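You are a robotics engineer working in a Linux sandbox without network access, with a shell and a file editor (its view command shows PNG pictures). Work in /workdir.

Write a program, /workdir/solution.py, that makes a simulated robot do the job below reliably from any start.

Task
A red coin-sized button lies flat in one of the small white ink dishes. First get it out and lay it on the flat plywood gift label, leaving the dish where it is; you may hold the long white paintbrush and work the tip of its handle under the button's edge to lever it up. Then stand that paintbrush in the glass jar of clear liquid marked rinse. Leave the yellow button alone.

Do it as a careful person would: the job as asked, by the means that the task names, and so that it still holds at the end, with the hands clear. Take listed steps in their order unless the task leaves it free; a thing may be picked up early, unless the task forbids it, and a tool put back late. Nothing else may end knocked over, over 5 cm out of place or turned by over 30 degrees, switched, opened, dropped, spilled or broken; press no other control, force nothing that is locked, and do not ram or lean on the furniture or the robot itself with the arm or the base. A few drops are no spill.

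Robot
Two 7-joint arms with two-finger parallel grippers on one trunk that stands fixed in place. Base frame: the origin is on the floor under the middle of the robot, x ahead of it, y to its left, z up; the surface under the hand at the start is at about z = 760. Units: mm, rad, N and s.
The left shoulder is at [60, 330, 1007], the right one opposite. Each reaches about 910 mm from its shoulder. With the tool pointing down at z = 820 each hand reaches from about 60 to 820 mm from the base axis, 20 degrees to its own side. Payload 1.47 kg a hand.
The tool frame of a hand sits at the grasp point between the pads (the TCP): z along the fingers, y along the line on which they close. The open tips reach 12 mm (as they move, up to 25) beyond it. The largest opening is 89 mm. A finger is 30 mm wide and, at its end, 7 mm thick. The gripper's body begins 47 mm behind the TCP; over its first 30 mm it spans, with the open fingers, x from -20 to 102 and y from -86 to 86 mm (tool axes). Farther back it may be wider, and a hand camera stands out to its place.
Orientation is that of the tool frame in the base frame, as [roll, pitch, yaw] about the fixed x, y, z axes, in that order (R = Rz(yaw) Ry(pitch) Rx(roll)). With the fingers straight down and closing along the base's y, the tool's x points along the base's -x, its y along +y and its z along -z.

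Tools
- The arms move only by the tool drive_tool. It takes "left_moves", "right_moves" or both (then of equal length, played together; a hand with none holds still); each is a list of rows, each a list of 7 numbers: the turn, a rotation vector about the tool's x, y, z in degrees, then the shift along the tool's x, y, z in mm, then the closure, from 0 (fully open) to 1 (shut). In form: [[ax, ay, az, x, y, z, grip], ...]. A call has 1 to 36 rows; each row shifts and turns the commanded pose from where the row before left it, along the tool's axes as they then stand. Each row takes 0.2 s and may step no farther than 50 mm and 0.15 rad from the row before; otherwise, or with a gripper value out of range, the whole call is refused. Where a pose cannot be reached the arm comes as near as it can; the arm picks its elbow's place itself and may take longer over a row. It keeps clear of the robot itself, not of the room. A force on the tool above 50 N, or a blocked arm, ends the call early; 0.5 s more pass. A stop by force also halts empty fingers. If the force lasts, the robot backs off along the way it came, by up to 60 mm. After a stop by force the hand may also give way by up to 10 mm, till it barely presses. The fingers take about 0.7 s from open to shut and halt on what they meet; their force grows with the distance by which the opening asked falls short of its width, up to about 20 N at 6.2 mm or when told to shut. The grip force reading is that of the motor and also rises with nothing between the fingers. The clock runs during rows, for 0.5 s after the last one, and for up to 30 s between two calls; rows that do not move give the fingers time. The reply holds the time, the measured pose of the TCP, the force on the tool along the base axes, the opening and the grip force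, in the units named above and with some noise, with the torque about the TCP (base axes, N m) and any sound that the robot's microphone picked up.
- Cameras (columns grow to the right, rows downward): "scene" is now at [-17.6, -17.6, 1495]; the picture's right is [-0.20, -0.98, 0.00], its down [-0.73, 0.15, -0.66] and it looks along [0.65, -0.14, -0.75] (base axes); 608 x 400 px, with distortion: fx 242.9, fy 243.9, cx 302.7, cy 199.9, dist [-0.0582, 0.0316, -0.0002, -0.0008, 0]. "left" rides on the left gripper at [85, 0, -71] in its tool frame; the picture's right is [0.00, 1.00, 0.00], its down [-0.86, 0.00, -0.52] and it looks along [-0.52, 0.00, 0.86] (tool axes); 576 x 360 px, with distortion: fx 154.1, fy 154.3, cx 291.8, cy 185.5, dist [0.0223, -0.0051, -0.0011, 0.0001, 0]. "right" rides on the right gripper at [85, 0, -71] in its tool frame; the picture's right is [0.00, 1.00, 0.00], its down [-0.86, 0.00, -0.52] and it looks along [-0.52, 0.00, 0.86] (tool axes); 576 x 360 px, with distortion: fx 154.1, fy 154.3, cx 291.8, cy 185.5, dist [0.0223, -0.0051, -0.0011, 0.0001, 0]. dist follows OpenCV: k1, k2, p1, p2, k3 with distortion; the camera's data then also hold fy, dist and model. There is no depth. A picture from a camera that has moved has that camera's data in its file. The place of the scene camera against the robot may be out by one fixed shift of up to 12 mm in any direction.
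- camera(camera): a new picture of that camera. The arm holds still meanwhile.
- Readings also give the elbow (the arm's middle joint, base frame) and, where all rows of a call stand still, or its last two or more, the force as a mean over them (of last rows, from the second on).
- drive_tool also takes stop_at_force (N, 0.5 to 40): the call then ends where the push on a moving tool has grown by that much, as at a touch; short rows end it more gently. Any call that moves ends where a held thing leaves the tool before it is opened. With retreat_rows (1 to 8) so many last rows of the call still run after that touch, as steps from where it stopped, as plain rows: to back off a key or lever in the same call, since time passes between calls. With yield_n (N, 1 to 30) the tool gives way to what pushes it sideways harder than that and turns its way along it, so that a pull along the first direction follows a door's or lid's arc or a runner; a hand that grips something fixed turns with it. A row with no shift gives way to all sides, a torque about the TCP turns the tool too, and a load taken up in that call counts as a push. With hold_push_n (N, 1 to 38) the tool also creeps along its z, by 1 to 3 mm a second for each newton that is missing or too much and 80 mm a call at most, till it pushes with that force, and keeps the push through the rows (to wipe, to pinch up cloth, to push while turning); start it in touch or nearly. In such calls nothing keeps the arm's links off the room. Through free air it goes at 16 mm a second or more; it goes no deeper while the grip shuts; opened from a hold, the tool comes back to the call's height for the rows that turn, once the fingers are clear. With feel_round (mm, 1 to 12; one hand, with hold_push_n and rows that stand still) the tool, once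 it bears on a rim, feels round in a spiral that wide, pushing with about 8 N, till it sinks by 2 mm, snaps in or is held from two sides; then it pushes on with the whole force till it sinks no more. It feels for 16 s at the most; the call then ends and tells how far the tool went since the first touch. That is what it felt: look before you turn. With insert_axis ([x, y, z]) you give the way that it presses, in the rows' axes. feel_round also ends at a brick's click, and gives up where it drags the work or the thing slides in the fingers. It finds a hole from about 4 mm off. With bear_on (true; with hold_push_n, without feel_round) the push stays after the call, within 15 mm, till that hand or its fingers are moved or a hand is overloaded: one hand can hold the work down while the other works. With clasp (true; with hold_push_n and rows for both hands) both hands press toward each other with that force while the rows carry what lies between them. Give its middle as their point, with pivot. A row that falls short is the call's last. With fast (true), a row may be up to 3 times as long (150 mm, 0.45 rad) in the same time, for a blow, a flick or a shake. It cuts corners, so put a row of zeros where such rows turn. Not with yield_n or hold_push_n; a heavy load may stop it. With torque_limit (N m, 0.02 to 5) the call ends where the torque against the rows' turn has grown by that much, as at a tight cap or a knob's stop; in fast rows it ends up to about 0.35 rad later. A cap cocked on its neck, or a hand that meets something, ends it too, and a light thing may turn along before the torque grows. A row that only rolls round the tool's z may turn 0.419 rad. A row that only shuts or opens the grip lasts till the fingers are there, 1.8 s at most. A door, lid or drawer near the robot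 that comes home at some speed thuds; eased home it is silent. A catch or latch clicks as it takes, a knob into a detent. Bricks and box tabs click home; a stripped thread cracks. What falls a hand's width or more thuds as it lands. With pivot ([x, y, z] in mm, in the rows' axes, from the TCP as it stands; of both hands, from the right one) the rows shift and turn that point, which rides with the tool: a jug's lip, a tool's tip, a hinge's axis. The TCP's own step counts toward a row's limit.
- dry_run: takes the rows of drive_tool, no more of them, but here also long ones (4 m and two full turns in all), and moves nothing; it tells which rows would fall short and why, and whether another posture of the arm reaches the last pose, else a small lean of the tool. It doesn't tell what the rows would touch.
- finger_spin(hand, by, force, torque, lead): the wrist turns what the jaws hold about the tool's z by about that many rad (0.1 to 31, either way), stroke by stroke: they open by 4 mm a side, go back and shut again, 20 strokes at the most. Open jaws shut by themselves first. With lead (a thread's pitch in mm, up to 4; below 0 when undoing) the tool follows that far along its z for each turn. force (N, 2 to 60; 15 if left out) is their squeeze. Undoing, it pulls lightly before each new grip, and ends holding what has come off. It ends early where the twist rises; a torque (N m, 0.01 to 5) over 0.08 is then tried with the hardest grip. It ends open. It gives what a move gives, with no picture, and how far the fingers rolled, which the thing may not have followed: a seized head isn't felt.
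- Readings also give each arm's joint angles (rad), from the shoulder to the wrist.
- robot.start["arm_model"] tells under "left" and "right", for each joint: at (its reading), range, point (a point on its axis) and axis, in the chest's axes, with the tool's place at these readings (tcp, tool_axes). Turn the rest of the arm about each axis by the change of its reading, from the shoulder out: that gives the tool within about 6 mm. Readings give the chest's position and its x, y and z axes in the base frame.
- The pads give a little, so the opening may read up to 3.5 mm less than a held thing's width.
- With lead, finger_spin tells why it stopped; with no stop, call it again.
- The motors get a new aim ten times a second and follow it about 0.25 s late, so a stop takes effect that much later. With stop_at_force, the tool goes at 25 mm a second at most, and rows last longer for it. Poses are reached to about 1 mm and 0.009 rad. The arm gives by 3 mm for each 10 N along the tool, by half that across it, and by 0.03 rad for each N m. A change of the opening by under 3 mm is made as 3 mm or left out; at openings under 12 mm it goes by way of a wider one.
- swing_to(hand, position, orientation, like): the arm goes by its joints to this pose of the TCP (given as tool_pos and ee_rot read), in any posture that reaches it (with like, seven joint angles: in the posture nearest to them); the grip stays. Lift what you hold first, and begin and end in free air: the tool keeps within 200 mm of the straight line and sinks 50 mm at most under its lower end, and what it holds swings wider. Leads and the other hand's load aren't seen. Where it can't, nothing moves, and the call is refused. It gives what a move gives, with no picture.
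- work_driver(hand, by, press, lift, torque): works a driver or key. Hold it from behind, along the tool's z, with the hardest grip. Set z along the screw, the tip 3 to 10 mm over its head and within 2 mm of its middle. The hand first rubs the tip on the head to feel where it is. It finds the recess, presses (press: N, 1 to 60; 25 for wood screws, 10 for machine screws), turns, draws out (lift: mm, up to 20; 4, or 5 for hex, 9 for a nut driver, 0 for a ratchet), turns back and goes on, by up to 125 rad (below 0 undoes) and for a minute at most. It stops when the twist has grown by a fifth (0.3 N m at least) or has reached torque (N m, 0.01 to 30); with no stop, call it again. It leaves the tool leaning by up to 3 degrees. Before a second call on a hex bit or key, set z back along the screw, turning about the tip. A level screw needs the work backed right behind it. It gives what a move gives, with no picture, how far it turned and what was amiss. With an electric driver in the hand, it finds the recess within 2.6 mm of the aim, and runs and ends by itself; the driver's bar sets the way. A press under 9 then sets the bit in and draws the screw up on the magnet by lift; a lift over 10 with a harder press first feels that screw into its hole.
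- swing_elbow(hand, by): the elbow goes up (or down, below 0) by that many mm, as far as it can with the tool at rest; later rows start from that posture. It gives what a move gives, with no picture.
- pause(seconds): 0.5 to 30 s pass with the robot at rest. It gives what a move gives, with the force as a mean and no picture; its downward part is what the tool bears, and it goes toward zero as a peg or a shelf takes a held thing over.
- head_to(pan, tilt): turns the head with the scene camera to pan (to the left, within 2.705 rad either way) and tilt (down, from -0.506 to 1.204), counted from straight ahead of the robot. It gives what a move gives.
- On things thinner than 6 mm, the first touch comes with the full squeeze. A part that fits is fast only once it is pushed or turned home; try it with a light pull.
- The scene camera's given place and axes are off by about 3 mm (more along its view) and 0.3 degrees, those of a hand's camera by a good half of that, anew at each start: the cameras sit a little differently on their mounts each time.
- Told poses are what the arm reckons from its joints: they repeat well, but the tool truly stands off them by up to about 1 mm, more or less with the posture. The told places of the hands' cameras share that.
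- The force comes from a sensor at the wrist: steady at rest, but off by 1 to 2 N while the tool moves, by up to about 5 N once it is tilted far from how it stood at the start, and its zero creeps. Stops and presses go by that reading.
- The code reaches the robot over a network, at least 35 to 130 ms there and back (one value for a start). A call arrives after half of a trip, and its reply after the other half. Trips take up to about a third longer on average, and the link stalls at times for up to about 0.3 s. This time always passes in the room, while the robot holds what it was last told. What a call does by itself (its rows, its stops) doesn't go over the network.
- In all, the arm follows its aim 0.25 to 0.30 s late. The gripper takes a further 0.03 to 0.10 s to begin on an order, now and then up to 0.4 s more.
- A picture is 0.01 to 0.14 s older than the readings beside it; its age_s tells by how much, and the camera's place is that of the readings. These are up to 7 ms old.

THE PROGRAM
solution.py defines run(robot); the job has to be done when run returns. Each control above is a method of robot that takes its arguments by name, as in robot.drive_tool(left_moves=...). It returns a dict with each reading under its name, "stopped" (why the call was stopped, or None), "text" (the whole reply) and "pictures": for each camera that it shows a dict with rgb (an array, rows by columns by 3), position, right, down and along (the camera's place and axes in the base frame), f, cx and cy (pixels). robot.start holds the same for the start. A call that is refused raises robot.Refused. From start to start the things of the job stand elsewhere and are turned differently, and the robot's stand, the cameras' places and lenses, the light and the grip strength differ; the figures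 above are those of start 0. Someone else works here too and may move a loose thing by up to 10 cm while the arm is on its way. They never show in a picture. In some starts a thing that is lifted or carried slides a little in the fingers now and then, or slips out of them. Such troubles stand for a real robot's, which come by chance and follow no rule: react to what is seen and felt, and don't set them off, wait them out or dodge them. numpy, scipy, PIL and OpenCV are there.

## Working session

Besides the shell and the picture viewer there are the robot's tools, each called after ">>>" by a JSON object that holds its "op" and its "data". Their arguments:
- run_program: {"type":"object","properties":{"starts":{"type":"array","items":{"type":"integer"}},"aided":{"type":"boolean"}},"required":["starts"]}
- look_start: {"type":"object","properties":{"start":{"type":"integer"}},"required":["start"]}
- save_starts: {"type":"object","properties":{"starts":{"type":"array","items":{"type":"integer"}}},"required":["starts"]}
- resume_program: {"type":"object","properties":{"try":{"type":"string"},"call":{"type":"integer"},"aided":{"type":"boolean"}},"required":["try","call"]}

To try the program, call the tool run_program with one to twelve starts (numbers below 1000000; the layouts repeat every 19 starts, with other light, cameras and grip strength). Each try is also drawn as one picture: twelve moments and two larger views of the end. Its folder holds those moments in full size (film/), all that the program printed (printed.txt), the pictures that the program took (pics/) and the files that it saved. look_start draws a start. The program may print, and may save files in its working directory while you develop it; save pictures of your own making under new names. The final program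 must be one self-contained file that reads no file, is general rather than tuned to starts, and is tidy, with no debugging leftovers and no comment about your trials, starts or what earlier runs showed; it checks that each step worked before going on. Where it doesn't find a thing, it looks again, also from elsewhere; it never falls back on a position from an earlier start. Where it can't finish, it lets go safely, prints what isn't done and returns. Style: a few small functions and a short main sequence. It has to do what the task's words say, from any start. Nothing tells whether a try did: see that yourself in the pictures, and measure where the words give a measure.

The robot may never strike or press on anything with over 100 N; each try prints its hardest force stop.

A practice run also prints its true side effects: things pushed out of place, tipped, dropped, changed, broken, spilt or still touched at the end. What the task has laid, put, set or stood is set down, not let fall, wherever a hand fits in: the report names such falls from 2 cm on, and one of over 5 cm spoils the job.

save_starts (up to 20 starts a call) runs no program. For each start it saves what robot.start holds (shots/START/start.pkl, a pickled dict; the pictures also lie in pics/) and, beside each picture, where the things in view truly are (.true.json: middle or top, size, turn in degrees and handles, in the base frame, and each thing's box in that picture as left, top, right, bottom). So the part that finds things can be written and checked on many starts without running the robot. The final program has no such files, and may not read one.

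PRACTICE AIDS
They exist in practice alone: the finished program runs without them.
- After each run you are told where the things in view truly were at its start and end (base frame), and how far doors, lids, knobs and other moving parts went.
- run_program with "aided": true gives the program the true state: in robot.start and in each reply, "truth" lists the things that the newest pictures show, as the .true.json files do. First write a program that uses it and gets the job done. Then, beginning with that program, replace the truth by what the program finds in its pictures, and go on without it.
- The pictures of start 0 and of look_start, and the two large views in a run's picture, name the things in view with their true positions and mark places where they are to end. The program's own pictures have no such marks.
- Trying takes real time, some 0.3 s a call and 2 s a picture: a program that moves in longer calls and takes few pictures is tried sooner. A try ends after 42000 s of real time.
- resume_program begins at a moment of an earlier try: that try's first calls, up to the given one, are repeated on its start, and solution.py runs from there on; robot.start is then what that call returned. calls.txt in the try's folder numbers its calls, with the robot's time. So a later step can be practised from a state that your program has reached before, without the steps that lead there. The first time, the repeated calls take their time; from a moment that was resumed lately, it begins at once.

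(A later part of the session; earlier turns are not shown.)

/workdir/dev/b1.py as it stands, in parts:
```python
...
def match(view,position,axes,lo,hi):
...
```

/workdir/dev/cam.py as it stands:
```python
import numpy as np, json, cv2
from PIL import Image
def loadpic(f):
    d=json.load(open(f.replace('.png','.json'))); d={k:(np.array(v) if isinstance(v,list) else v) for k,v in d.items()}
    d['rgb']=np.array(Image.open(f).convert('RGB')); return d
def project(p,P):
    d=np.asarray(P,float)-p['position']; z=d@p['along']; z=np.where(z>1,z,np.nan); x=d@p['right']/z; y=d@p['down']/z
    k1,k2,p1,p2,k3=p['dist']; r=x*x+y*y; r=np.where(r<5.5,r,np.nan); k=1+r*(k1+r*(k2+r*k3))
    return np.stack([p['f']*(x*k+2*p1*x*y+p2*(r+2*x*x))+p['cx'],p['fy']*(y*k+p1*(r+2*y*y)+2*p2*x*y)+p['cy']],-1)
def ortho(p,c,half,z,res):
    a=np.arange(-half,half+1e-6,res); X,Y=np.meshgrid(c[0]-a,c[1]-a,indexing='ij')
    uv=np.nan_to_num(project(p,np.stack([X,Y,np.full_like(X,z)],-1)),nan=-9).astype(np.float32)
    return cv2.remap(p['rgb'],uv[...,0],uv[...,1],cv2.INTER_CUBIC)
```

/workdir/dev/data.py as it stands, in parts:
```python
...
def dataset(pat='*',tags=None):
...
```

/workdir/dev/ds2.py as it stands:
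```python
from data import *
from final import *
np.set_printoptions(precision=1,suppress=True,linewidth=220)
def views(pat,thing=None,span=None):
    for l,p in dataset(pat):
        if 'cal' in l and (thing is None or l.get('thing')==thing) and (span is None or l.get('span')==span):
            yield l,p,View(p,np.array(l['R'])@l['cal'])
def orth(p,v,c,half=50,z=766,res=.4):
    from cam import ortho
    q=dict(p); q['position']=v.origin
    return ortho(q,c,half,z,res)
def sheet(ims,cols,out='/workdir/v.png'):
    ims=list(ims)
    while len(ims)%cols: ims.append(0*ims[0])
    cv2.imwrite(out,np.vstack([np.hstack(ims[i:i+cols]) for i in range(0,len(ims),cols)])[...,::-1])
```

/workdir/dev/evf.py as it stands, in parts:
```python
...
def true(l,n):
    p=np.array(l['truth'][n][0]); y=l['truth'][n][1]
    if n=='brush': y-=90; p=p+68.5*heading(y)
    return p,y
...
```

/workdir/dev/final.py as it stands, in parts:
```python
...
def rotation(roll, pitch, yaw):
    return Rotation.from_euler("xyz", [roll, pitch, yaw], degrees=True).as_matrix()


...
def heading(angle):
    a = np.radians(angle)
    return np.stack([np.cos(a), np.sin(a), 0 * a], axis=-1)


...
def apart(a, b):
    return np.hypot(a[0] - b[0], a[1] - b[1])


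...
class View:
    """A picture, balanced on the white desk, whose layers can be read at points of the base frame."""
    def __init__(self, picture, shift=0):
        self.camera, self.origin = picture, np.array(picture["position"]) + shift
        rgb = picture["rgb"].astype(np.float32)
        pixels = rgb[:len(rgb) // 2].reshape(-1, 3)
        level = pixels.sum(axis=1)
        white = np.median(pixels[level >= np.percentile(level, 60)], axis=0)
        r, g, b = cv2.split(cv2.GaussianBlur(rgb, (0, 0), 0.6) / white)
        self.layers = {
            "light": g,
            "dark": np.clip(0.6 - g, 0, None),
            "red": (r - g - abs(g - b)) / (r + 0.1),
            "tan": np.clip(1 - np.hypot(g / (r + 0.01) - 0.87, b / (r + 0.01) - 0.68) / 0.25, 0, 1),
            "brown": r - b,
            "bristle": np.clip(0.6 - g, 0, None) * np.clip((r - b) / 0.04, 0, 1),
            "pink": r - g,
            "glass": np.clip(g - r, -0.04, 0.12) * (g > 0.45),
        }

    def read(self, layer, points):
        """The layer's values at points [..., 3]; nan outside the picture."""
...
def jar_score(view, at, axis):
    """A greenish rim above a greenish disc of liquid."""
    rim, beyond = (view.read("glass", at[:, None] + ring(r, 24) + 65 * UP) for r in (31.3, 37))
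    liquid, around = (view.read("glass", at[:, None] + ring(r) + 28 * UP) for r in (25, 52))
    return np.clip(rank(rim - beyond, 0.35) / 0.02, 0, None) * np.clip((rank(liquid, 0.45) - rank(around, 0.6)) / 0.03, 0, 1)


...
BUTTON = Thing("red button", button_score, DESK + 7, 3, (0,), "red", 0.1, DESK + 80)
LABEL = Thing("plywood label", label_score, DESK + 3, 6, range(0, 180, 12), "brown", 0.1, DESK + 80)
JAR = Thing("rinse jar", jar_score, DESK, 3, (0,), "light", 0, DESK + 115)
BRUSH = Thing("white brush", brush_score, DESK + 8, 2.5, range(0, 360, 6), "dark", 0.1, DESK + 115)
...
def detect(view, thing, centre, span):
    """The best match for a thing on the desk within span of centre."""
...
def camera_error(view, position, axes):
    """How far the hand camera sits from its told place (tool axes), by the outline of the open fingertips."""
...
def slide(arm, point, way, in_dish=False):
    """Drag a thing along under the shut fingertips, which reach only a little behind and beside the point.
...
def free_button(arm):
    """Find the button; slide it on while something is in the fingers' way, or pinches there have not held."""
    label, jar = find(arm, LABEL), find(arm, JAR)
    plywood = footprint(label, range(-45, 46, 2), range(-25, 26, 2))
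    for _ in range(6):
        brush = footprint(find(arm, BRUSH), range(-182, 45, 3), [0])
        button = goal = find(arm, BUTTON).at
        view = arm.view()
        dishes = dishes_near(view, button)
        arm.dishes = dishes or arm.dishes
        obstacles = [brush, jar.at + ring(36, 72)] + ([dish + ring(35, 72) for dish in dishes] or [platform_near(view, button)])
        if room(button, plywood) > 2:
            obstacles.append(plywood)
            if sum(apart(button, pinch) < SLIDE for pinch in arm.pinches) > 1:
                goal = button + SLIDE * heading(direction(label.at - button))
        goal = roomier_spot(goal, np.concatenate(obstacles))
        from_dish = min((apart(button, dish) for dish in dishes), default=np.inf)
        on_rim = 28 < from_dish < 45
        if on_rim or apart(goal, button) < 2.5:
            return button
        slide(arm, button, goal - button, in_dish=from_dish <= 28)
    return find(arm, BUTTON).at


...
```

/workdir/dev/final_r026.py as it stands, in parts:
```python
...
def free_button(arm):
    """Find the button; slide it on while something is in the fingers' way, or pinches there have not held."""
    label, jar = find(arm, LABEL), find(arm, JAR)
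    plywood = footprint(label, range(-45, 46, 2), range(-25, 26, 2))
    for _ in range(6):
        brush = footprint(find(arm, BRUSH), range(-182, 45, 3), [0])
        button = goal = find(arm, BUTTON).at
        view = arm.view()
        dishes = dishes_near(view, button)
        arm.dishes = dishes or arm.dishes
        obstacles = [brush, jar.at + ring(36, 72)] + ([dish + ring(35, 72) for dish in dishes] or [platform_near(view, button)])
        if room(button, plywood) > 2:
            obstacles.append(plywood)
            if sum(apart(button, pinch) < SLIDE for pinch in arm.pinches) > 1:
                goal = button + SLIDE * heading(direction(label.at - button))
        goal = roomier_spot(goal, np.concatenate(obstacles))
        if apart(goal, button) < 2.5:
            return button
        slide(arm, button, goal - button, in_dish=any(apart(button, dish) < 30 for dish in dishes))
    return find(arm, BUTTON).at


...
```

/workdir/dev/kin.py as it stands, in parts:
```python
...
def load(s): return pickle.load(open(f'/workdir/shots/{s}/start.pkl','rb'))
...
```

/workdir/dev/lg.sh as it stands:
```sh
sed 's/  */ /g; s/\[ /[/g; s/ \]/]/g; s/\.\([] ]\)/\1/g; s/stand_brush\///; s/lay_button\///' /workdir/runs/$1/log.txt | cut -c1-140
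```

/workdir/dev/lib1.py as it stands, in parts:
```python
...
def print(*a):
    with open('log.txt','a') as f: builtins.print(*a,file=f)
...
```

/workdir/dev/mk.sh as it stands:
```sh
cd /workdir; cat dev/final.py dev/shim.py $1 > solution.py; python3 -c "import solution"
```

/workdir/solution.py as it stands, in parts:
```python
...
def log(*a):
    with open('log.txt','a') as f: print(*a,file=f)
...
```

>>> {"op": "resume_program", "data": {"try": "026_start105", "call": 447, "aided": true}}

```text
start 105: the program ran to its end; ended at 1258 s after 385 calls; force stops 0; side effects: red button doesn't lie flat; something was spilt; picture: runs/030_start105/film.png
truly, at the start (base frame, mm): red two-hole button middle [749.0, 34.0, 768.0], turned -90.0 degrees; plywood gift label middle [484.0, 73.0, 761.0], turned 51.0 degrees; white filbert brush middle [711.0, -23.0, 767.0], turned 47.0 degrees; rinse jar middle [346.0, -110.0, 792.0], turned -17.0 degrees; yellow two-hole button middle [400.0, -100.0, 762.0], turned -90.0 degrees; platform lid middle [611.0, 229.0, 774.0], turned to -0.2 degrees (shut 0.0, open 172.0)
truly, at the end (base frame, mm): red two-hole button middle [715.0, 19.0, 772.0], turned -73.0 degrees; plywood gift label middle [484.0, 73.0, 761.0], turned 51.0 degrees; white filbert brush middle [388.0, -91.0, 853.0], turned -68.0 degrees; rinse jar middle [346.0, -110.0, 792.0], turned -17.0 degrees
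truly, parts that move: platform lid turns from 0 (shut) to 172 (open) degrees: -0.2 at the start, -0.2 to -0.2 on the way, -0.2 at the end; spray pump slides from 0 (shut) to 6 (open) mm: -0 at the start, -0 to -0 on the way, -0 at the end
Setback: the button could not be picked up.
Setback: the red button was not found.
Setback: the red button was not found.
Setback: the red button was not found.
Setback: the red button was not found.
Setback: the red button was not found.
Setback: the red button was not found.
Setback: the red button was not found.
Setback: the red button was not found.
Setback: the red button was not found.
Setback: the red button was not found.
Setback: the red button was not found.
False True
```

```bash
cd /workdir; sh dev/lg.sh 030_start105 | sed -n '/SEE btn 130/,$p' | head -60 | cut -c1-135
```

```text
 SEE btn 130 0.57 [713 22.4] 0 err [-4 3.4]
28 713.5 free_button/find [712.3 23.1 865.3] [-180 -3 -25] w 29.5 0.0 F [-0.7 0.7 0.4] 
 SEE btn 130 0.63 [712.7 22.2] 0 err [-4.3 3.2]
 SEE dish 38 0.06 [712.6 2.2] 0 err [-36.4 -31.8]
 SEE dish 38 0.05 [639.5 23.1] 0 err [-109.5 -10.9]
 SEE dish 38 0.12 [745.8 -5.3] 0 err [-3.2 -39.3]
 SEE dish 38 0.83 [749.3 32.9] 0 err [0.3 -1.1]
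31 714.7 grip [712.4 23.3 865.3] [-180 -3 -25] w 29.5 0.0 F [-0.8 0.5 0] 
32 715.7 pick_up/land [713.2 22 863.3] [180 -2 -25] w 29.5 0.1 F [-1 0.4 0.3] 
33 719.1 pick_up/land [712.6 21.7 802.8] [-180 -1 -25] w 29.5 0.1 F [-1 0.6 0] 
34 720.9 pick_up/land/touch [712.9 21.9 801.7] [-180 -1 -25] w 29.5 0.3 F [-0.9 0.8 0.7] TOUCH
35 721.7 pick_up [712.7 22.1 802.4] [-180 -1 -25] w 29.5 0.0 F [-0.8 0.6 0.1] 
36 723.1 pick_up/grip [712.8 22.1 802.4] [-180 -1 -25] w 26.8 0.0 F [-0.8 0.4 0.1] 
37 724.5 pick_up/grip [712.8 22.1 802.5] [-180 -1 -25] w 23.5 0.0 F [-0.9 0.5 0.1] 
 T btn([717, 20, 778], -96, 14)
38 726.0 pick_up/touch [712.7 21.9 801.7] [-180 -1 -25] w 23.5 0.1 F [-0.8 0.7 0.7] TOUCH
 T btn([717, 20, 778], -97, 16)
39 727.7 pick_up/grip [712.8 21.5 801.7] [-180 -1 -25] w 22.0 0.1 F [-1.2 0.6 0.2] 
 T btn([715, 19, 773], -71, 60) brush([712, -22, 767], 47, 89) dish([753, 38, 769], -88, 0)
40 728.5 pick_up/grip [712.8 21.6 801.8] [-180 -1 -25] w 18.8 0.2 F [-0.9 0.8 0.5] 
 T btn([715, 19, 773], -70, 61)
41 729.9 pick_up/grip [712.8 21.5 801.8] [-180 -1 -25] w 22.8 0.0 F [-0.8 0.6 0] 
 T btn([715, 19, 773], -71, 60)
!!! SETBACK the button could not be picked up
42 732.3 withdraw/rise [663.7 43.8 1040.2] [-180 -1 -25] w 22.8 0.1 F [-1 0.2 0.2] 
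43 734.9 free_button/find [486.8 73.8 865.6] [-180 0 -31] w 22.8 0.0 F [-1 0.6 0.4] 
 SEE label 130 0.94 [485.9 72.4] 49 err [1.9 -0.6]
45 736.9 free_button/find [405.3 -71.6 900.1] [-180 0 -50] w 22.8 0.1 F [-0.9 0.8 0.1] 
 SEE jar 130 0.18 [347.4 -107.6] 0 err [1.4 2.4]
47 739.1 free_button/find/candidates [528.9 23.1 1036.1] [180 -30 -33] w 22.8 0.1 F [-1.6 1 0.4] 
 SEE jar 450 0.54 [724.1 -112] 0 err [378.1 -2]
49 742.5 free_button/find [755.5 -49.2 898.2] [180 -21 -28] w 22.8 0.0 F [-1.2 0.8 -0.3] 
 SEE jar 130 0.38 [759.2 -114.4] 0 err [413.2 -4.4]
51 747.0 free_button/find/candidates [335.2 222.4 1039.8] [-180 -15 -22] w 22.8 0.1 F [-1 0.6 0.3] 
 SEE jar 450 0.47 [348.9 -112.6] 0 err [2.9 -2.6]
53 750.5 free_button/find [408 -73.8 900.4] [180 0 -49] w 22.8 0.2 F [-1.1 0.7 -0.2] 
 SEE jar 130 1.36 [346 -110.8] 0 err [0 -0.8]
55 754.3 free_button/find [714.5 -29.3 901] [-178 -9 -43] w 22.8 0.0 F [-1 0.2 -0.1] 
 T btn([715, 19, 773], -71, 59)
 SEE brush 130 0.91 [764.2 -69.5] 318 err [2.1 -0.8]
57 756.2 free_button/find [711.9 22.7 866.4] [-180 -2 -25] w 22.8 0.0 F [-1.2 0.2 0.3] 
 SEE btn 130 0.1 [715.5 22.7] 0 err [0.5 3.7]
59 758.8 free_button/find/candidates [529.4 23.3 1034.8] [180 -30 -33] w 22.8 0.1 F [-1.1 0.7 -0.1] 
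 SEE btn 450 0.69 [721.3 18.8] 0 err [6.3 -0.2]
61 761.4 free_button/find [718.8 19.2 864.7] [180 -4 -25] w 22.8 0.0 F [-1 -0.2 -0.2] 
 SEE btn 130 0.12 [787.8 -89.7] 0 err [72.8 -108.7]
63 765.4 free_button/find/candidates [332.7 222 1037] [-180 -15 -22] w 22.8 0.2 F [-1.2 0 0.3] 
 SEE btn 450 0.1 [554 146.7] 0 err [-161 127.7]
65 768.5 free_button/find/candidates [372.9 -10.8 1037.3] [180 -30 -47] w 22.8 0.1 F [-1.4 0.6 0.4] 
 SEE btn 450 0.65 [723.7 19.8] 0 err [8.7 0.8]
67 772.1 free_button/find [722.1 18.7 867.5] [180 -5 -25] w 22.8 0.1 F [-0.8 0.1 1.1] 
 SEE btn 130 0.07 [715.6 21] 0 err [0.6 2]
69 774.9 free_button/find/candidates [531.7 -130.8 1035.2] [-180 -30 -44] w 22.8 0.0 F [-1.1 0.6 0.2] 
 T btn([715, 19, 773], -71, 58)
 SEE btn 450 0.85 [719.8 21.1] 0 err [4.8 2.1]
71 777.9 free_button/find [717.7 21.4 864.5] [180 -4 -25] w 22.8 0.1 F [-0.7 0.5 -0.1] 
 SEE btn 130 0.05 [715.8 21.6] 0 err [0.8 2.6]
73 781.3 free_button/find/candidates [447.8 222.8 1038.1] [-180 -30 -16] w 22.8 0.1 F [-0.9 0.6 0.2] 
 T btn([715, 19, 773], -72, 58)
 SEE btn 450 0.36 [723.2 14.8] 0 err [8.2 -4.2]
```

```bash
cd /workdir; python3 - <<'EOF'
s=open('dev/final.py').read()
new="""        if apart(goal, button) < 2.5:
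            return button
        slide(arm, button, goal - button, in_dish=any(apart(button, dish) < 30 for dish in dishes))
"""
old="""        from_dish = min((apart(button, dish) for dish in dishes), default=np.inf)
        on_rim = 28 < from_dish < 45
        if on_rim or apart(goal, button) < 2.5:
            return button
        slide(arm, button, goal - button, in_dish=from_dish <= 28)
"""
assert old in s
open('dev/final.py','w').write(s.replace(old,new))
EOF
cp dev/final.py solution.py
python3 - <<'EOF'
import glob,re,numpy as np
T={130:[],450:[]};F={130:[],450:[]}
for f in sorted(glob.glob('/workdir/runs/0[1-3]*/log.txt')):
    if int(f.split('/')[3][:3])<14: continue
    for s in open(f):
        m=re.match(r'\s*SEE jar (\d+) ([\d.-]+) \[(.*?)\].*err \[(.*?)\]',s)
        if m:
            e=np.hypot(*map(float,m[4].split())); (T if e<25 else F)[int(m[1])].append((float(m[2]),f.split('/')[3],m[3] if e>=25 else round(e,1)))
for k in T:
    print(k,'true',len(T[k]),sorted(T[k])[:10]); print(k,'false',len(F[k]),sorted(F[k])[-8:])
EOF
```

```text
130 true 235 [(0.03, '030_start105', np.float64(4.9)), (0.07, '030_start105', np.float64(2.7)), (0.08, '030_start105', np.float64(1.3)), (0.1, '026_start105', np.float64(3.7)), (0.12, '026_start105', np.float64(2.8)), (0.18, '030_start105', np.float64(2.8)), (0.19, '023_start105', np.float64(2.7)), (0.27, '026_start105', np.float64(1.3)), (0.28, '026_start105', np.float64(3.0)), (0.45, '024_start105', np.float64(1.2))]
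130 false 12 [(0.22, '026_start105', ' 758.8 -117.3'), (0.34, '026_start105', ' 754.8 -114. '), (0.38, '030_start105', ' 759.2 -114.4'), (0.4, '026_start105', ' 732.9 -120.1'), (0.44, '030_start105', ' 755.7 -113.9'), (0.45, '029_start105', ' 755.9 -113.2'), (0.79, '029_start105', ' 768.  -117.4'), (0.8, '030_start105', ' 768.2 -117.9')]
450 true 47 [(0.2, '015_start11', np.float64(1.4)), (0.27, '014_start49', np.float64(17.5)), (0.31, '024_start105', np.float64(13.4)), (0.37, '023_start105', np.float64(13.3)), (0.47, '030_start105', np.float64(3.9)), (0.52, '023_start105', np.float64(7.7)), (0.6, '029_start105', np.float64(3.5)), (0.62, '024_start105', np.float64(6.1)), (0.67, '026_start105', np.float64(4.4)), (0.7, '019_start105', np.float64(4.8))]
450 false 29 [(0.47, '030_start105', ' 716.7 -113.2'), (0.54, '030_start105', ' 724.1 -112. '), (0.55, '029_start105', ' 716.3 -112.5'), (0.57, '025_start105', ' 719.7 -110.6'), (0.65, '026_start105', ' 716.2 -112.7'), (0.67, '026_start105', ' 716.7 -111.1'), (0.68, '019_start105', ' 717.8 -107.5'), (0.72, '026_start105', ' 716.  -137.2')]
```

```bash
cd /workdir/dev; cat data.py | head -30; sh lg.sh 029_start105 | grep -B1 "SEE jar" | grep -v "^--" | cut -c1-100; cat > jq.py <<'EOF'
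from ds2 import *
import json
from cam import loadpic
ims=[]
EOF
```

```text
import glob,json,os,numpy as np
from cam import loadpic
def dataset(pat='*',tags=None):
    for d in sorted(glob.glob('/workdir/runs/'+pat)):
        if not os.path.exists(d+'/looks.json'): continue
        L=json.load(open(d+'/looks.json'))
        if 'cal' in L[0]:
            P=sorted(glob.glob(d+'/pics/*left.png'),key=lambda f:int(os.path.basename(f).split('_')[0]))[1:]
            L=[l for l in L if 'thing' in l or l['tag'].endswith(('in_hand','stand_brush')) or l['tag']=='' and l['R'][2][2]>-.8 and l['pos'][2]<960]
        else: P=sorted(glob.glob(d+'/pics/*.png'))[-len(L):]
        if len(L)!=len(P): print('mismatch',d[-12:],len(L),len(P))
        for l,p in zip(L,P):
            if tags is None or l['tag'] in tags:
                l['file']=p; l['name']=os.path.basename(d)+'/'+os.path.basename(p)[:3]; yield l,loadpic(p)
6 680.5 free_button/find/candidates [530.7 21.2 1036.6] [-180 -30 -33] w 29.5 0.2 F [-1.4 0.6 0.5] 
 SEE jar 450 0.55 [716.3 -112.5] 0 err [370.3 -2.5]
8 683.7 free_button/find [747.4 -51 898] [-180 -19 -29] w 29.5 0.1 F [-0.8 0.6 0.1] 
 SEE jar 130 0.45 [755.9 -113.2] 0 err [409.9 -3.2]
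10 684.9 free_button/find [783.8 -49 896.8] [180 -27 -28] w 29.5 0.1 F [-1.8 0.4 0] 
 SEE jar 130 0.79 [768 -117.4] 0 err [422 -7.4]
12 685.8 free_button/find [794.4 -51.7 897.3] [-180 -30 -27] w 29.5 0.1 F [-1.1 0.7 0.7] 
 SEE jar 130 0.05 [764 -205.4] 0 err [418 -95.4]
14 690.6 free_button/find/candidates [334.3 222.8 1038] [-180 -15 -22] w 29.5 0.1 F [-0.9 0.3 0.3] 
 SEE jar 450 0.27 [316.2 184.1] 0 err [-29.8 294.1]
16 693.3 free_button/find/candidates [372.3 -10.9 1037.2] [180 -30 -47] w 29.5 0.1 F [-1.4 0.4 -0.1]
 SEE jar 450 0.6 [348.7 -112.2] 0 err [2.7 -2.2]
18 695.6 free_button/find [407.9 -73.7 900.2] [180 0 -49] w 29.5 0.0 F [-0.7 0.4 0.4] 
 SEE jar 130 0.9 [348.1 -109.5] 0 err [2.1 0.5]
 T brush([400, -63, 878], 41, 98)
 SEE jar 130 1.26 [346.3 -110.6] 0 err [0.3 -0.6]
```

```bash
cd /workdir/dev; cat > jq.py <<'EOF'
from ds2 import *
ims=[]
for l,p,v in views('030_start105','jar'):
    s=detect(v,JAR,np.array([346,-110.]) if l['pos'][0]<500 else np.array([750,-110.]),130)
    if l['span']==130 and (s.score<.3 and l['pos'][0]<500 or s.score>.4 and l['pos'][0]>500 or len(ims)==0) and len(ims)<8:
        g=np.clip(v.layers['glass']*2000+80,0,255).astype(np.uint8)
        im=np.ascontiguousarray(np.vstack([p['rgb'][40:300,130:450],np.dstack([g]*3)[40:300,130:450]])); cv2.putText(im,f"{l['n']} {s.score:.2f}",(3,14),0,.5,(255,0,0),1); ims.append(im)
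sheet(ims,4)
EOF
python3 jq.py
```

```text
(no output)
```

View /workdir/v.png

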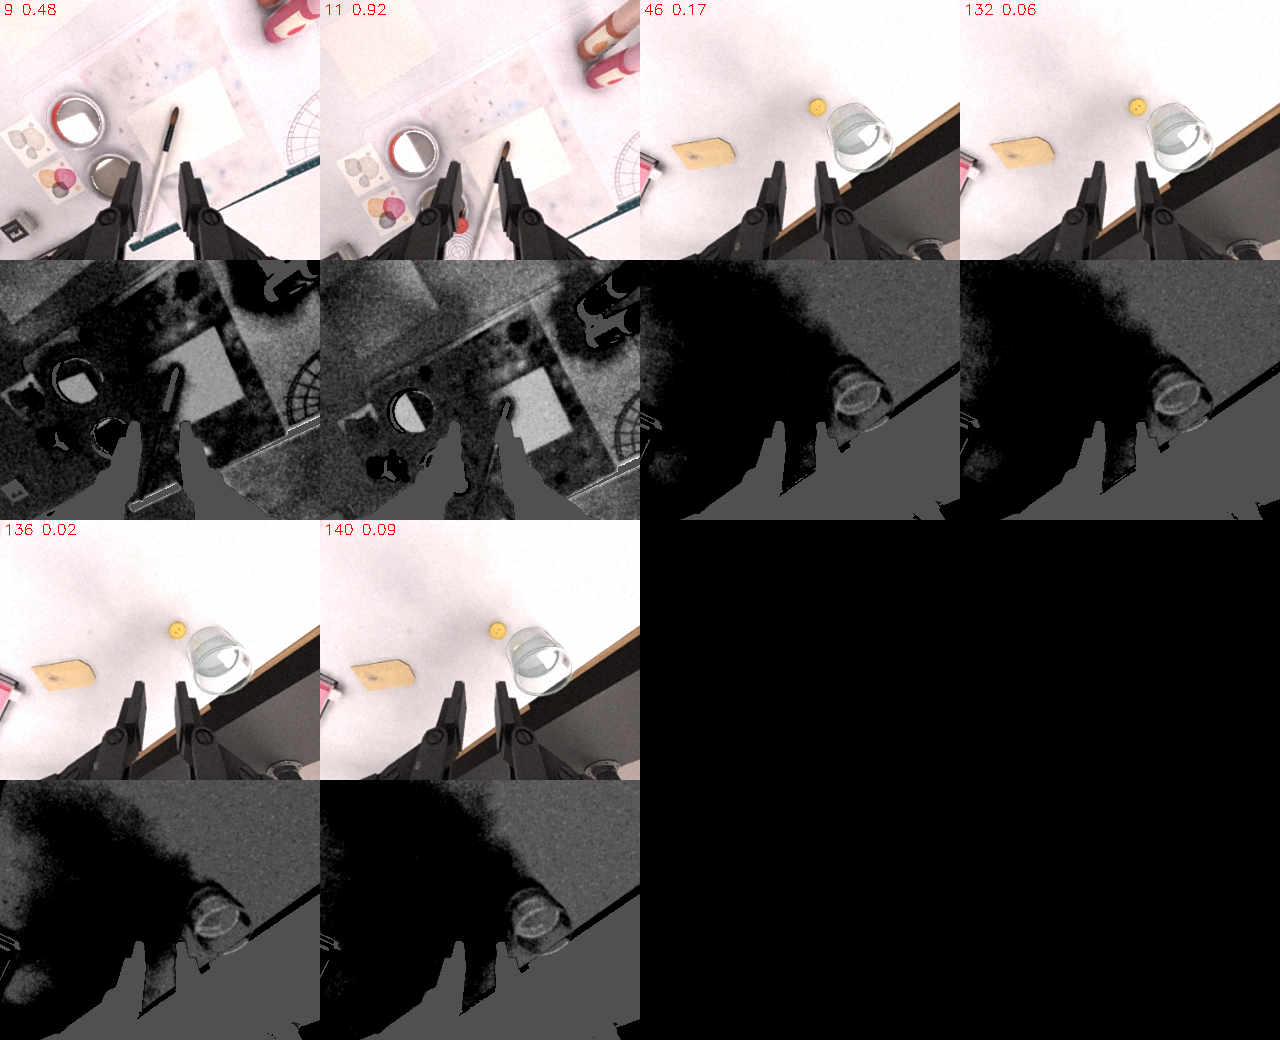

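```bash
cd /workdir; cp dev/final.py dev/final_r030.py; python3 - <<'EOF'
s=open('dev/final.py').read()
old="""        pixels = rgb[:len(rgb) // 2].reshape(-1, 3)
"""
new="""        coloured = cv2.GaussianBlur(rgb, (0, 0), 1).max(axis=2) < 247    # overexposed pixels have lost their colour
        pixels = rgb[:len(rgb) // 2][coloured[:len(rgb) // 2]]
"""
assert old in s; s=s.replace(old,new)
old='''np.clip(g - r, -0.04, 0.12) * (g > 0.45),'''
assert old in s; s=s.replace(old,'''np.clip(g - r, -0.04, 0.12) * (g > 0.45) * coloured,''')
open('dev/final.py','w').write(s)
EOF
cd dev; cat > jq2.py <<'EOF'
import sys,pickle
from data import *
import final as N, final_r030 as O
R=[]
for pat in sys.argv[2:]:
  seen={}
  for l,p in dataset(pat):
    t=l.get('thing')
    if 'cal' not in l or t in (None,'dish') or t not in l['truth']: continue
    k=(l['name'][:-4],t,l['span']); seen[k]=seen.get(k,0)+1
    if seen[k]>(12 if t=='jar' else 2) or (t=='brush' and l['span']>130): continue
    g=np.array(l['truth'][t][0],float)+(68.5*N.heading(l['truth'][t][1]-90) if t=='brush' else 0)
    row=[l['name'],t,l['span'],N.apart(g,l['pos']),float((p['rgb'][:180].max(axis=2)>=250).mean())]
    for M in (O,N):
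        T=dict(btn=M.BUTTON,label=M.LABEL,jar=M.JAR,brush=M.BRUSH)[t]; v=M.View(p,np.array(l['R'])@l['cal'])
        s=M.detect(v,T,g,12); f=0
        if t=='jar':
            hid=lambda view,at,axis: M.jar_score(view,at,axis)*(np.hypot(*(at-g)[:,:2].T)>45)
            f=M.detect(v,T._replace(score=hid),np.array(l['pos']),450 if l['span']>130 else 200).score
        row+=[s.score,M.apart(s.at,g),f]
    R.append(row)
pickle.dump(R,open(sys.argv[1],'wb'))
EOF
(timeout 560 python3 jq2.py /tmp/a.pk '014*' '015*' '016*' '017*' > /tmp/a.log 2>&1 &  timeout 560 python3 jq2.py /tmp/b.pk '011*' '012*' '013*' '019*' '02[3-7]*' '029*' '030*' > /tmp/b.log 2>&1; wait); tail -n3 /tmp/a.log /tmp/b.log
cat > jq3.py <<'EOF'
import pickle,numpy as np
R=pickle.load(open('/tmp/a.pk','rb'))+pickle.load(open('/tmp/b.pk','rb'))
for t in('jar','btn','label','brush'):
  for span in(130,450):
    A=[r for r in R if r[1]==t and r[2]==span and (r[3]<110 or span==450 and r[3]<330)]
    if not A: continue
    a=np.array([r[5:] for r in A]); print(t,span,len(A),'old',np.percentile(a[:,0],[0,2,10,50]).round(2),'new',np.percentile(a[:,3],[0,2,10,50]).round(2),'err90',np.percentile(a[:,[1,4]],90,axis=0).round(1),'worst drop',(a[:,3]-a[:,0]).min().round(2))
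for span in(130,450):
    A=[r for r in R if r[1]=='jar' and r[2]==span]
    print(span,'false old',[round(r[7],2) for r in sorted(A,key=lambda r:-r[7])[:8]],'new',[(round(r[10],2),r[0]) for r in sorted(A,key=lambda r:-r[10])[:5]])
print([(r[0],round(r[4],2),round(r[5],2),round(r[8],2)) for r in sorted([r for r in R if r[1]=='jar' and r[2]==130 and r[3]<110],key=lambda r:r[8])[:8]])
EOF
python3 jq3.py | sed 's/np.float64//g'
```

```text
==> /tmp/a.log <==

==> /tmp/b.log <==
mismatch /027_start24 18 19
mismatch s/027_start4 57 58
mismatch 029_start105 38 39
jar 130 242 old [0.02 0.23 0.95 1.33] new [0.34 0.95 1.18 1.46] err90 [2.1 2.1] worst drop -0.09
jar 450 72 old [0.   0.   0.   0.87] new [0.   0.   0.19 1.04] err90 [17.   3.4] worst drop 0.0
btn 130 106 old [0.02 0.54 0.94 1.01] new [0.02 0.54 0.94 1.02] err90 [2. 2.] worst drop -0.06
btn 450 79 old [-0.1   0.    0.69  0.86] new [-0.1   0.    0.7   0.87] err90 [4.6 4.6] worst drop -0.01
label 130 107 old [0.41 0.71 0.86 0.93] new [0.41 0.74 0.87 0.93] err90 [3.5 3.6] worst drop -0.08
label 450 68 old [0.   0.   0.   0.78] new [0.   0.   0.   0.77] err90 [12.3 12.2] worst drop -0.05
brush 130 106 old [0.   0.8  0.84 0.88] new [0.   0.8  0.84 0.89] err90 [1.7 1.7] worst drop 0.0
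130 false old [np.float32(0.6), np.float32(0.49), np.float32(0.45), np.float32(0.44), np.float32(0.36), np.float32(0.18), np.float32(0.16), np.float32(0.15)] new [(np.float32(0.18), '013_start39/215'), (np.float32(0.14), '012_start39/215'), (np.float32(0.12), '012_start39/082'), (np.float32(0.11), '012_start39/194'), (np.float32(0.11), '012_start39/282')]
450 false old [np.float32(0.77), np.float32(0.74), np.float32(0.58), np.float32(0.58), np.float32(0.58), np.float32(0.55), np.float32(0.5), np.float32(0.48)] new [(np.float32(0.28), '023_start105/136'), (np.float32(0.22), '026_start105/466'), (np.float32(0.22), '013_start39/011'), (np.float32(0.19), '012_start39/011'), (np.float32(0.17), '025_start105/075')]
[('027_start14/105', 0.01, np.float32(0.27), np.float32(0.34)), ('027_start2/057', 0.01, np.float32(0.38), np.float32(0.38)), ('027_start24/060', 0.01, np.float32(0.87), np.float32(0.85)), ('012_start51/048', 0.0, np.float32(0.89), np.float32(0.89)), ('012_start51/110', 0.0, np.float32(0.91), np.float32(0.91)), ('013_start51/220', 0.0, np.float32(0.96), np.float32(0.96)), ('013_start51/264', 0.0, np.float32(0.98), np.float32(0.98)), ('013_start51/151', 0.0, np.float32(0.98), np.float32(0.98))]
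```

>>> {"op": "save_starts", "data": {"starts": [2000,2001,2002,2003,2004,2005,2006,2007,2008,2009,2010,2011,2012,2013,2014,2015,2016,2017,2018,2019]}}

```text
shots/2000: start.pkl, pics/000_scene.true.json, pics/000_right.true.json, pics/000_left.true.json
shots/2001: start.pkl, pics/000_scene.true.json, pics/000_right.true.json, pics/000_left.true.json
shots/2002: start.pkl, pics/000_scene.true.json, pics/000_right.true.json, pics/000_left.true.json
shots/2003: start.pkl, pics/000_scene.true.json, pics/000_right.true.json, pics/000_left.true.json
shots/2004: start.pkl, pics/000_scene.true.json, pics/000_right.true.json, pics/000_left.true.json
shots/2005: start.pkl, pics/000_scene.true.json, pics/000_right.true.json, pics/000_left.true.json
shots/2006: start.pkl, pics/000_scene.true.json, pics/000_right.true.json, pics/000_left.true.json
shots/2007: start.pkl, pics/000_scene.true.json, pics/000_right.true.json, pics/000_left.true.json
shots/2008: start.pkl, pics/000_scene.true.json, pics/000_right.true.json, pics/000_left.true.json
shots/2009: start.pkl, pics/000_scene.true.json, pics/000_right.true.json, pics/000_left.true.json
shots/2010: start.pkl, pics/000_scene.true.json, pics/000_right.true.json, pics/000_left.true.json
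shots/2011: start.pkl, pics/000_scene.true.json, pics/000_right.true.json, pics/000_left.true.json
shots/2012: start.pkl, pics/000_scene.true.json, pics/000_right.true.json, pics/000_left.true.json
shots/2013: start.pkl, pics/000_scene.true.json, pics/000_right.true.json, pics/000_left.true.json
shots/2014: start.pkl, pics/000_scene.true.json, pics/000_right.true.json, pics/000_left.true.json
shots/2015: start.pkl, pics/000_scene.true.json, pics/000_right.true.json, pics/000_left.true.json
shots/2016: start.pkl, pics/000_scene.true.json, pics/000_right.true.json, pics/000_left.true.json
shots/2017: start.pkl, pics/000_scene.true.json, pics/000_right.true.json, pics/000_left.true.json
shots/2018: start.pkl, pics/000_scene.true.json, pics/000_right.true.json, pics/000_left.true.json
shots/2019: start.pkl, pics/000_scene.true.json, pics/000_right.true.json, pics/000_left.true.json
```

```bash
cd /workdir; ls shots | tr '\n' ' '; ls shots/0/pics; python3 -c "
import json;print(json.load(open('shots/0/pics/000_left.true.json')))" | cut -c1-500
```

```text
0 1 10 11 12 13 14 15 16 17 18 2 2000 2001 2002 2003 2004 2005 2006 2007 2008 2009 2010 2011 2012 2013 2014 2015 2016 2017 2018 2019 3 4 5 6 7 8 9 000_left.json
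000_left.png
000_left.true.json
000_right.json
000_right.png
000_right.true.json
000_scene.json
000_scene.png
000_scene.true.json
{'time_s': 0.0, 'things': [{'name': 'red two-hole button', 'centre': [749.0, 84.0, 768.0], 'size': [24.0, 23.0, 4.0], 'yaw': -90.0, 'tilt': 0, 'foot_top_z': [766.0, 770.0], 'box': [273, 229, 281, 234]}, {'name': 'plywood gift label', 'centre': [304.0, 13.0, 761.0], 'size': [90.0, 50.0, 3.0], 'yaw': 20.0, 'tilt': 0, 'foot_top_z': [760.0, 763.0], 'box': [201, 18, 250, 89]}, {'name': 'white filbert brush', 'centre': [711.0, 27.0, 767.0], 'size': [10.0, 10.0, 228.0], 'yaw': 47.0, 'tilt': 89, 'foot_t
```

```bash
cd /workdir/dev; cat > sh1.py <<'EOF'
import sys,pickle,json,glob
from final import *
np.set_printoptions(precision=1,suppress=True,linewidth=220)
NM={'red two-hole button':BUTTON,'plywood gift label':LABEL,'rinse jar':JAR,'white filbert brush':BRUSH}
ims=[]
for n in range(int(sys.argv[1]),int(sys.argv[2])):
    st=pickle.load(open(f'../shots/{n}/start.pkl','rb')); p=st['pictures']['left']; R=rotation(*np.degrees(st['left_ee_rot'])); pos=np.array(st['left_tool_pos'])
    e=camera_error(View(p),pos,R); v=View(p,R@e); out=[]
    for o in json.load(open(f'../shots/{n}/pics/000_left.true.json'))['things']:
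        T=NM.get(o['name'])
        if T and T is not BRUSH:
            g=np.array(o['centre']); s=detect(v,T,g,15)
            hid=lambda view,at,axis: T.score(view,at,axis)*(np.hypot(*(at-g)[:,:2].T)>45)
            f=detect(v,T._replace(score=hid),pos,450)
            out.append(f"{T.name.split()[-1][:3]} {s.score:.2f}/{f.score:.2f}")
    px=p['rgb'][:180].reshape(-1,3)
    print(n,e,np.median(px,axis=0).astype(int),f"{(px.max(axis=1)>=250).mean():.2f}",*sorted(out))
    ims.append(cv2.resize(p['rgb'],(288,180),interpolation=cv2.INTER_AREA))
cv2.imwrite('/workdir/v.png',np.vstack([np.hstack(ims[i:i+4]) for i in range(0,len(ims),4)])[...,::-1])
EOF
python3 sh1.py 2000 2020
```

```text
2000 [ 1.5  0.7 -1.1] [179 173 180] 0.00 but 0.65/0.10 jar 0.97/0.14 lab 0.86/0.00
2001 [-1.6 -0.8  0.9] [182 181 194] 0.00 but 0.60/0.10 jar 1.27/0.11 lab 0.86/0.01
2002 [ 1.5 -2.5  1.2] [180 185 200] 0.00 but 0.58/0.18 jar 1.09/0.08 lab 0.86/0.12
2003 [ 0.8  0.8 -1.2] [168 169 182] 0.00 but 0.51/0.11 jar 0.66/0.23 lab 0.89/0.07
2004 [-1.3  1.2  1. ] [140 125 123] 0.00 but 0.32/0.05 jar 0.00/0.04 lab 0.86/0.11
2005 [-0.  -0.1  0.8] [166 163 174] 0.00 but 0.41/0.14 jar 1.21/0.07 lab 0.86/0.00
2006 [ 1.  -0.3 -1.2] [186 182 197] 0.00 but 0.49/0.14 jar 1.26/0.09 lab 0.91/0.00
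2007 [ 0.7  2.8 -0.8] [133 129 140] 0.01 but 0.42/0.15 jar 0.66/0.20 lab 0.90/0.01
2008 [-0.7  0.  -1.5] [203 194 206] 0.04 but 0.51/0.20 jar 0.85/0.07 lab 0.83/0.00
2009 [-1.4  0.8  0.5] [139 118 112] 0.00 but 0.37/0.06 jar 0.55/0.05 lab 0.81/-0.00
2010 [1.4 0.4 0.6] [163 157 164] 0.20 but 0.45/0.04 jar 0.00/0.02 lab 0.85/0.05
2011 [0.5 0.7 1.4] [231 225 230] 0.33 but 0.57/0.12 jar 1.01/0.15 lab 0.92/0.08
2012 [ 1.2  0.7 -0.1] [130 129 130] 0.00 but 0.45/0.11 jar 0.87/0.06 lab 0.89/0.05
2013 [ 2.5  0.5 -2.7] [180 186 205] 0.03 but 0.38/0.13 jar 0.74/0.11 lab 0.83/0.15
2014 [-1.   1.1  3.3] [219 218 229] 0.15 but 0.56/0.16 jar 1.41/0.03 lab 0.88/0.21
2015 [-1.8 -0.6 -2.2] [198 198 204] 0.00 but 0.54/0.13 jar 0.83/0.03 lab 0.85/-0.00
2016 [ 1.4 -1.1 -0.7] [206 203 216] 0.04 but 0.59/0.14 jar 0.83/0.05 lab 0.91/0.00
2017 [ 1.6 -0.1 -1.9] [156 141 138] 0.00 but 0.39/0.10 jar 0.57/0.08 lab 0.80/0.09
2018 [1.4 0.3 0.6] [208 212 232] 0.25 but 0.55/0.18 jar 1.83/0.11 lab 0.76/0.19
2019 [ 1.7 -1.8 -4.7] [174 166 170] 0.00 but 0.42/0.15 jar 0.44/0.04 lab 0.86/0.00
```

View /workdir/v.png

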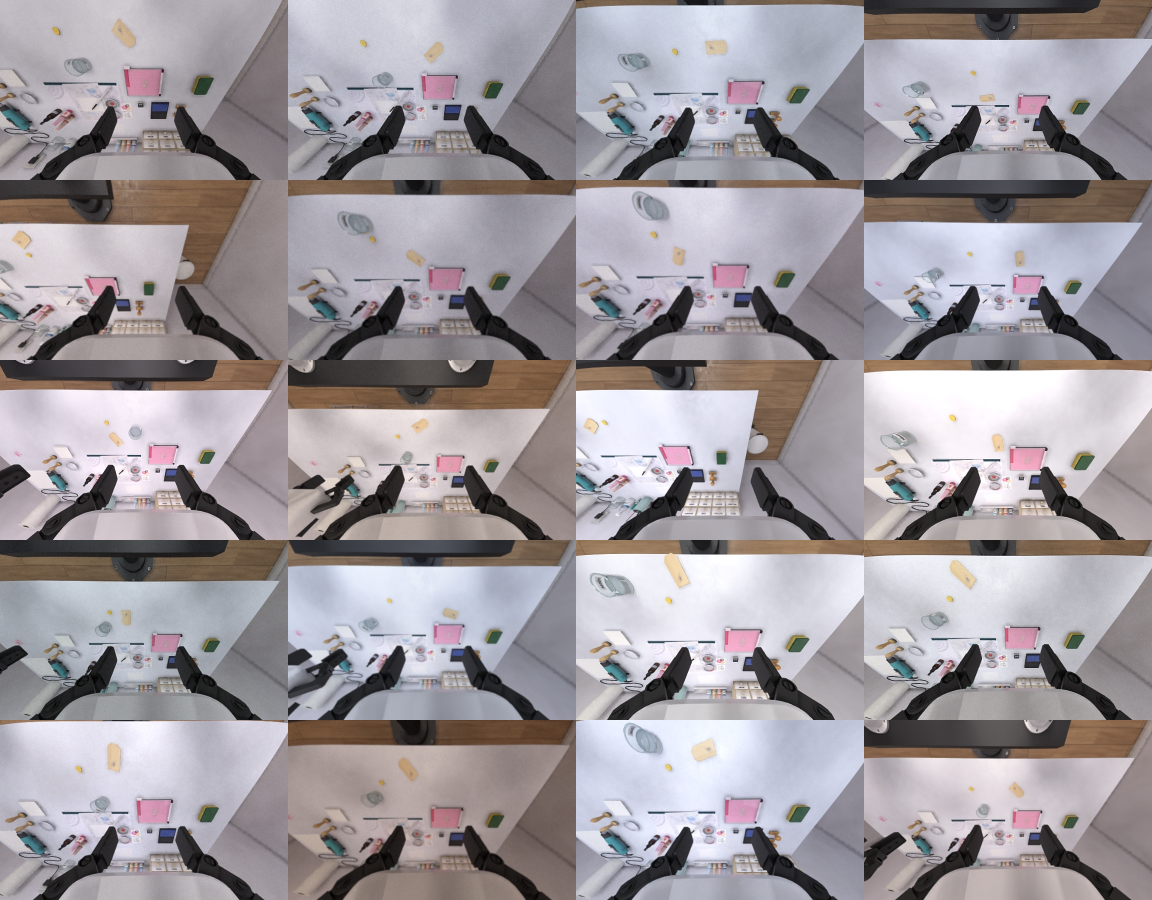

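```bash
cd /workdir; sh dev/mk.sh; cat > dev/mg.py <<'EOF'
import glob,re,sys,numpy as np
for f in sorted(glob.glob(f'/workdir/runs/{sys.argv[1]}*/log.txt')):
    T={};F={};ex=[]
    for s in open(f):
        m=re.match(r'\s*SEE (\w+) (\d+) ([\d.-]+) \[(.*?)\].*err \[(.*?)\]',s)
        if m and m[1]!='dish':
            e=np.hypot(*map(float,m[5].split())); k=m[1]+('W' if m[2]=='450' else '')
            if e<25: T.setdefault(k,[]).append((float(m[3]),e))
            else: F.setdefault(k,[]).append(float(m[3]))
        elif m and m[1]=='dish' and float(m[3])>.3: T.setdefault('dish',[]).append((float(m[3]),0))
    print(f.split('/')[3][4:],' '.join(f"{k}{min(v)[0]:.2f}"+('' if k[-1]=='W' or k=='dish' else f"({max(e for _,e in v):.1f})") for k,v in T.items()),'| false',{k:max(v) for k,v in F.items()})
EOF
```

```text
(no output)
```

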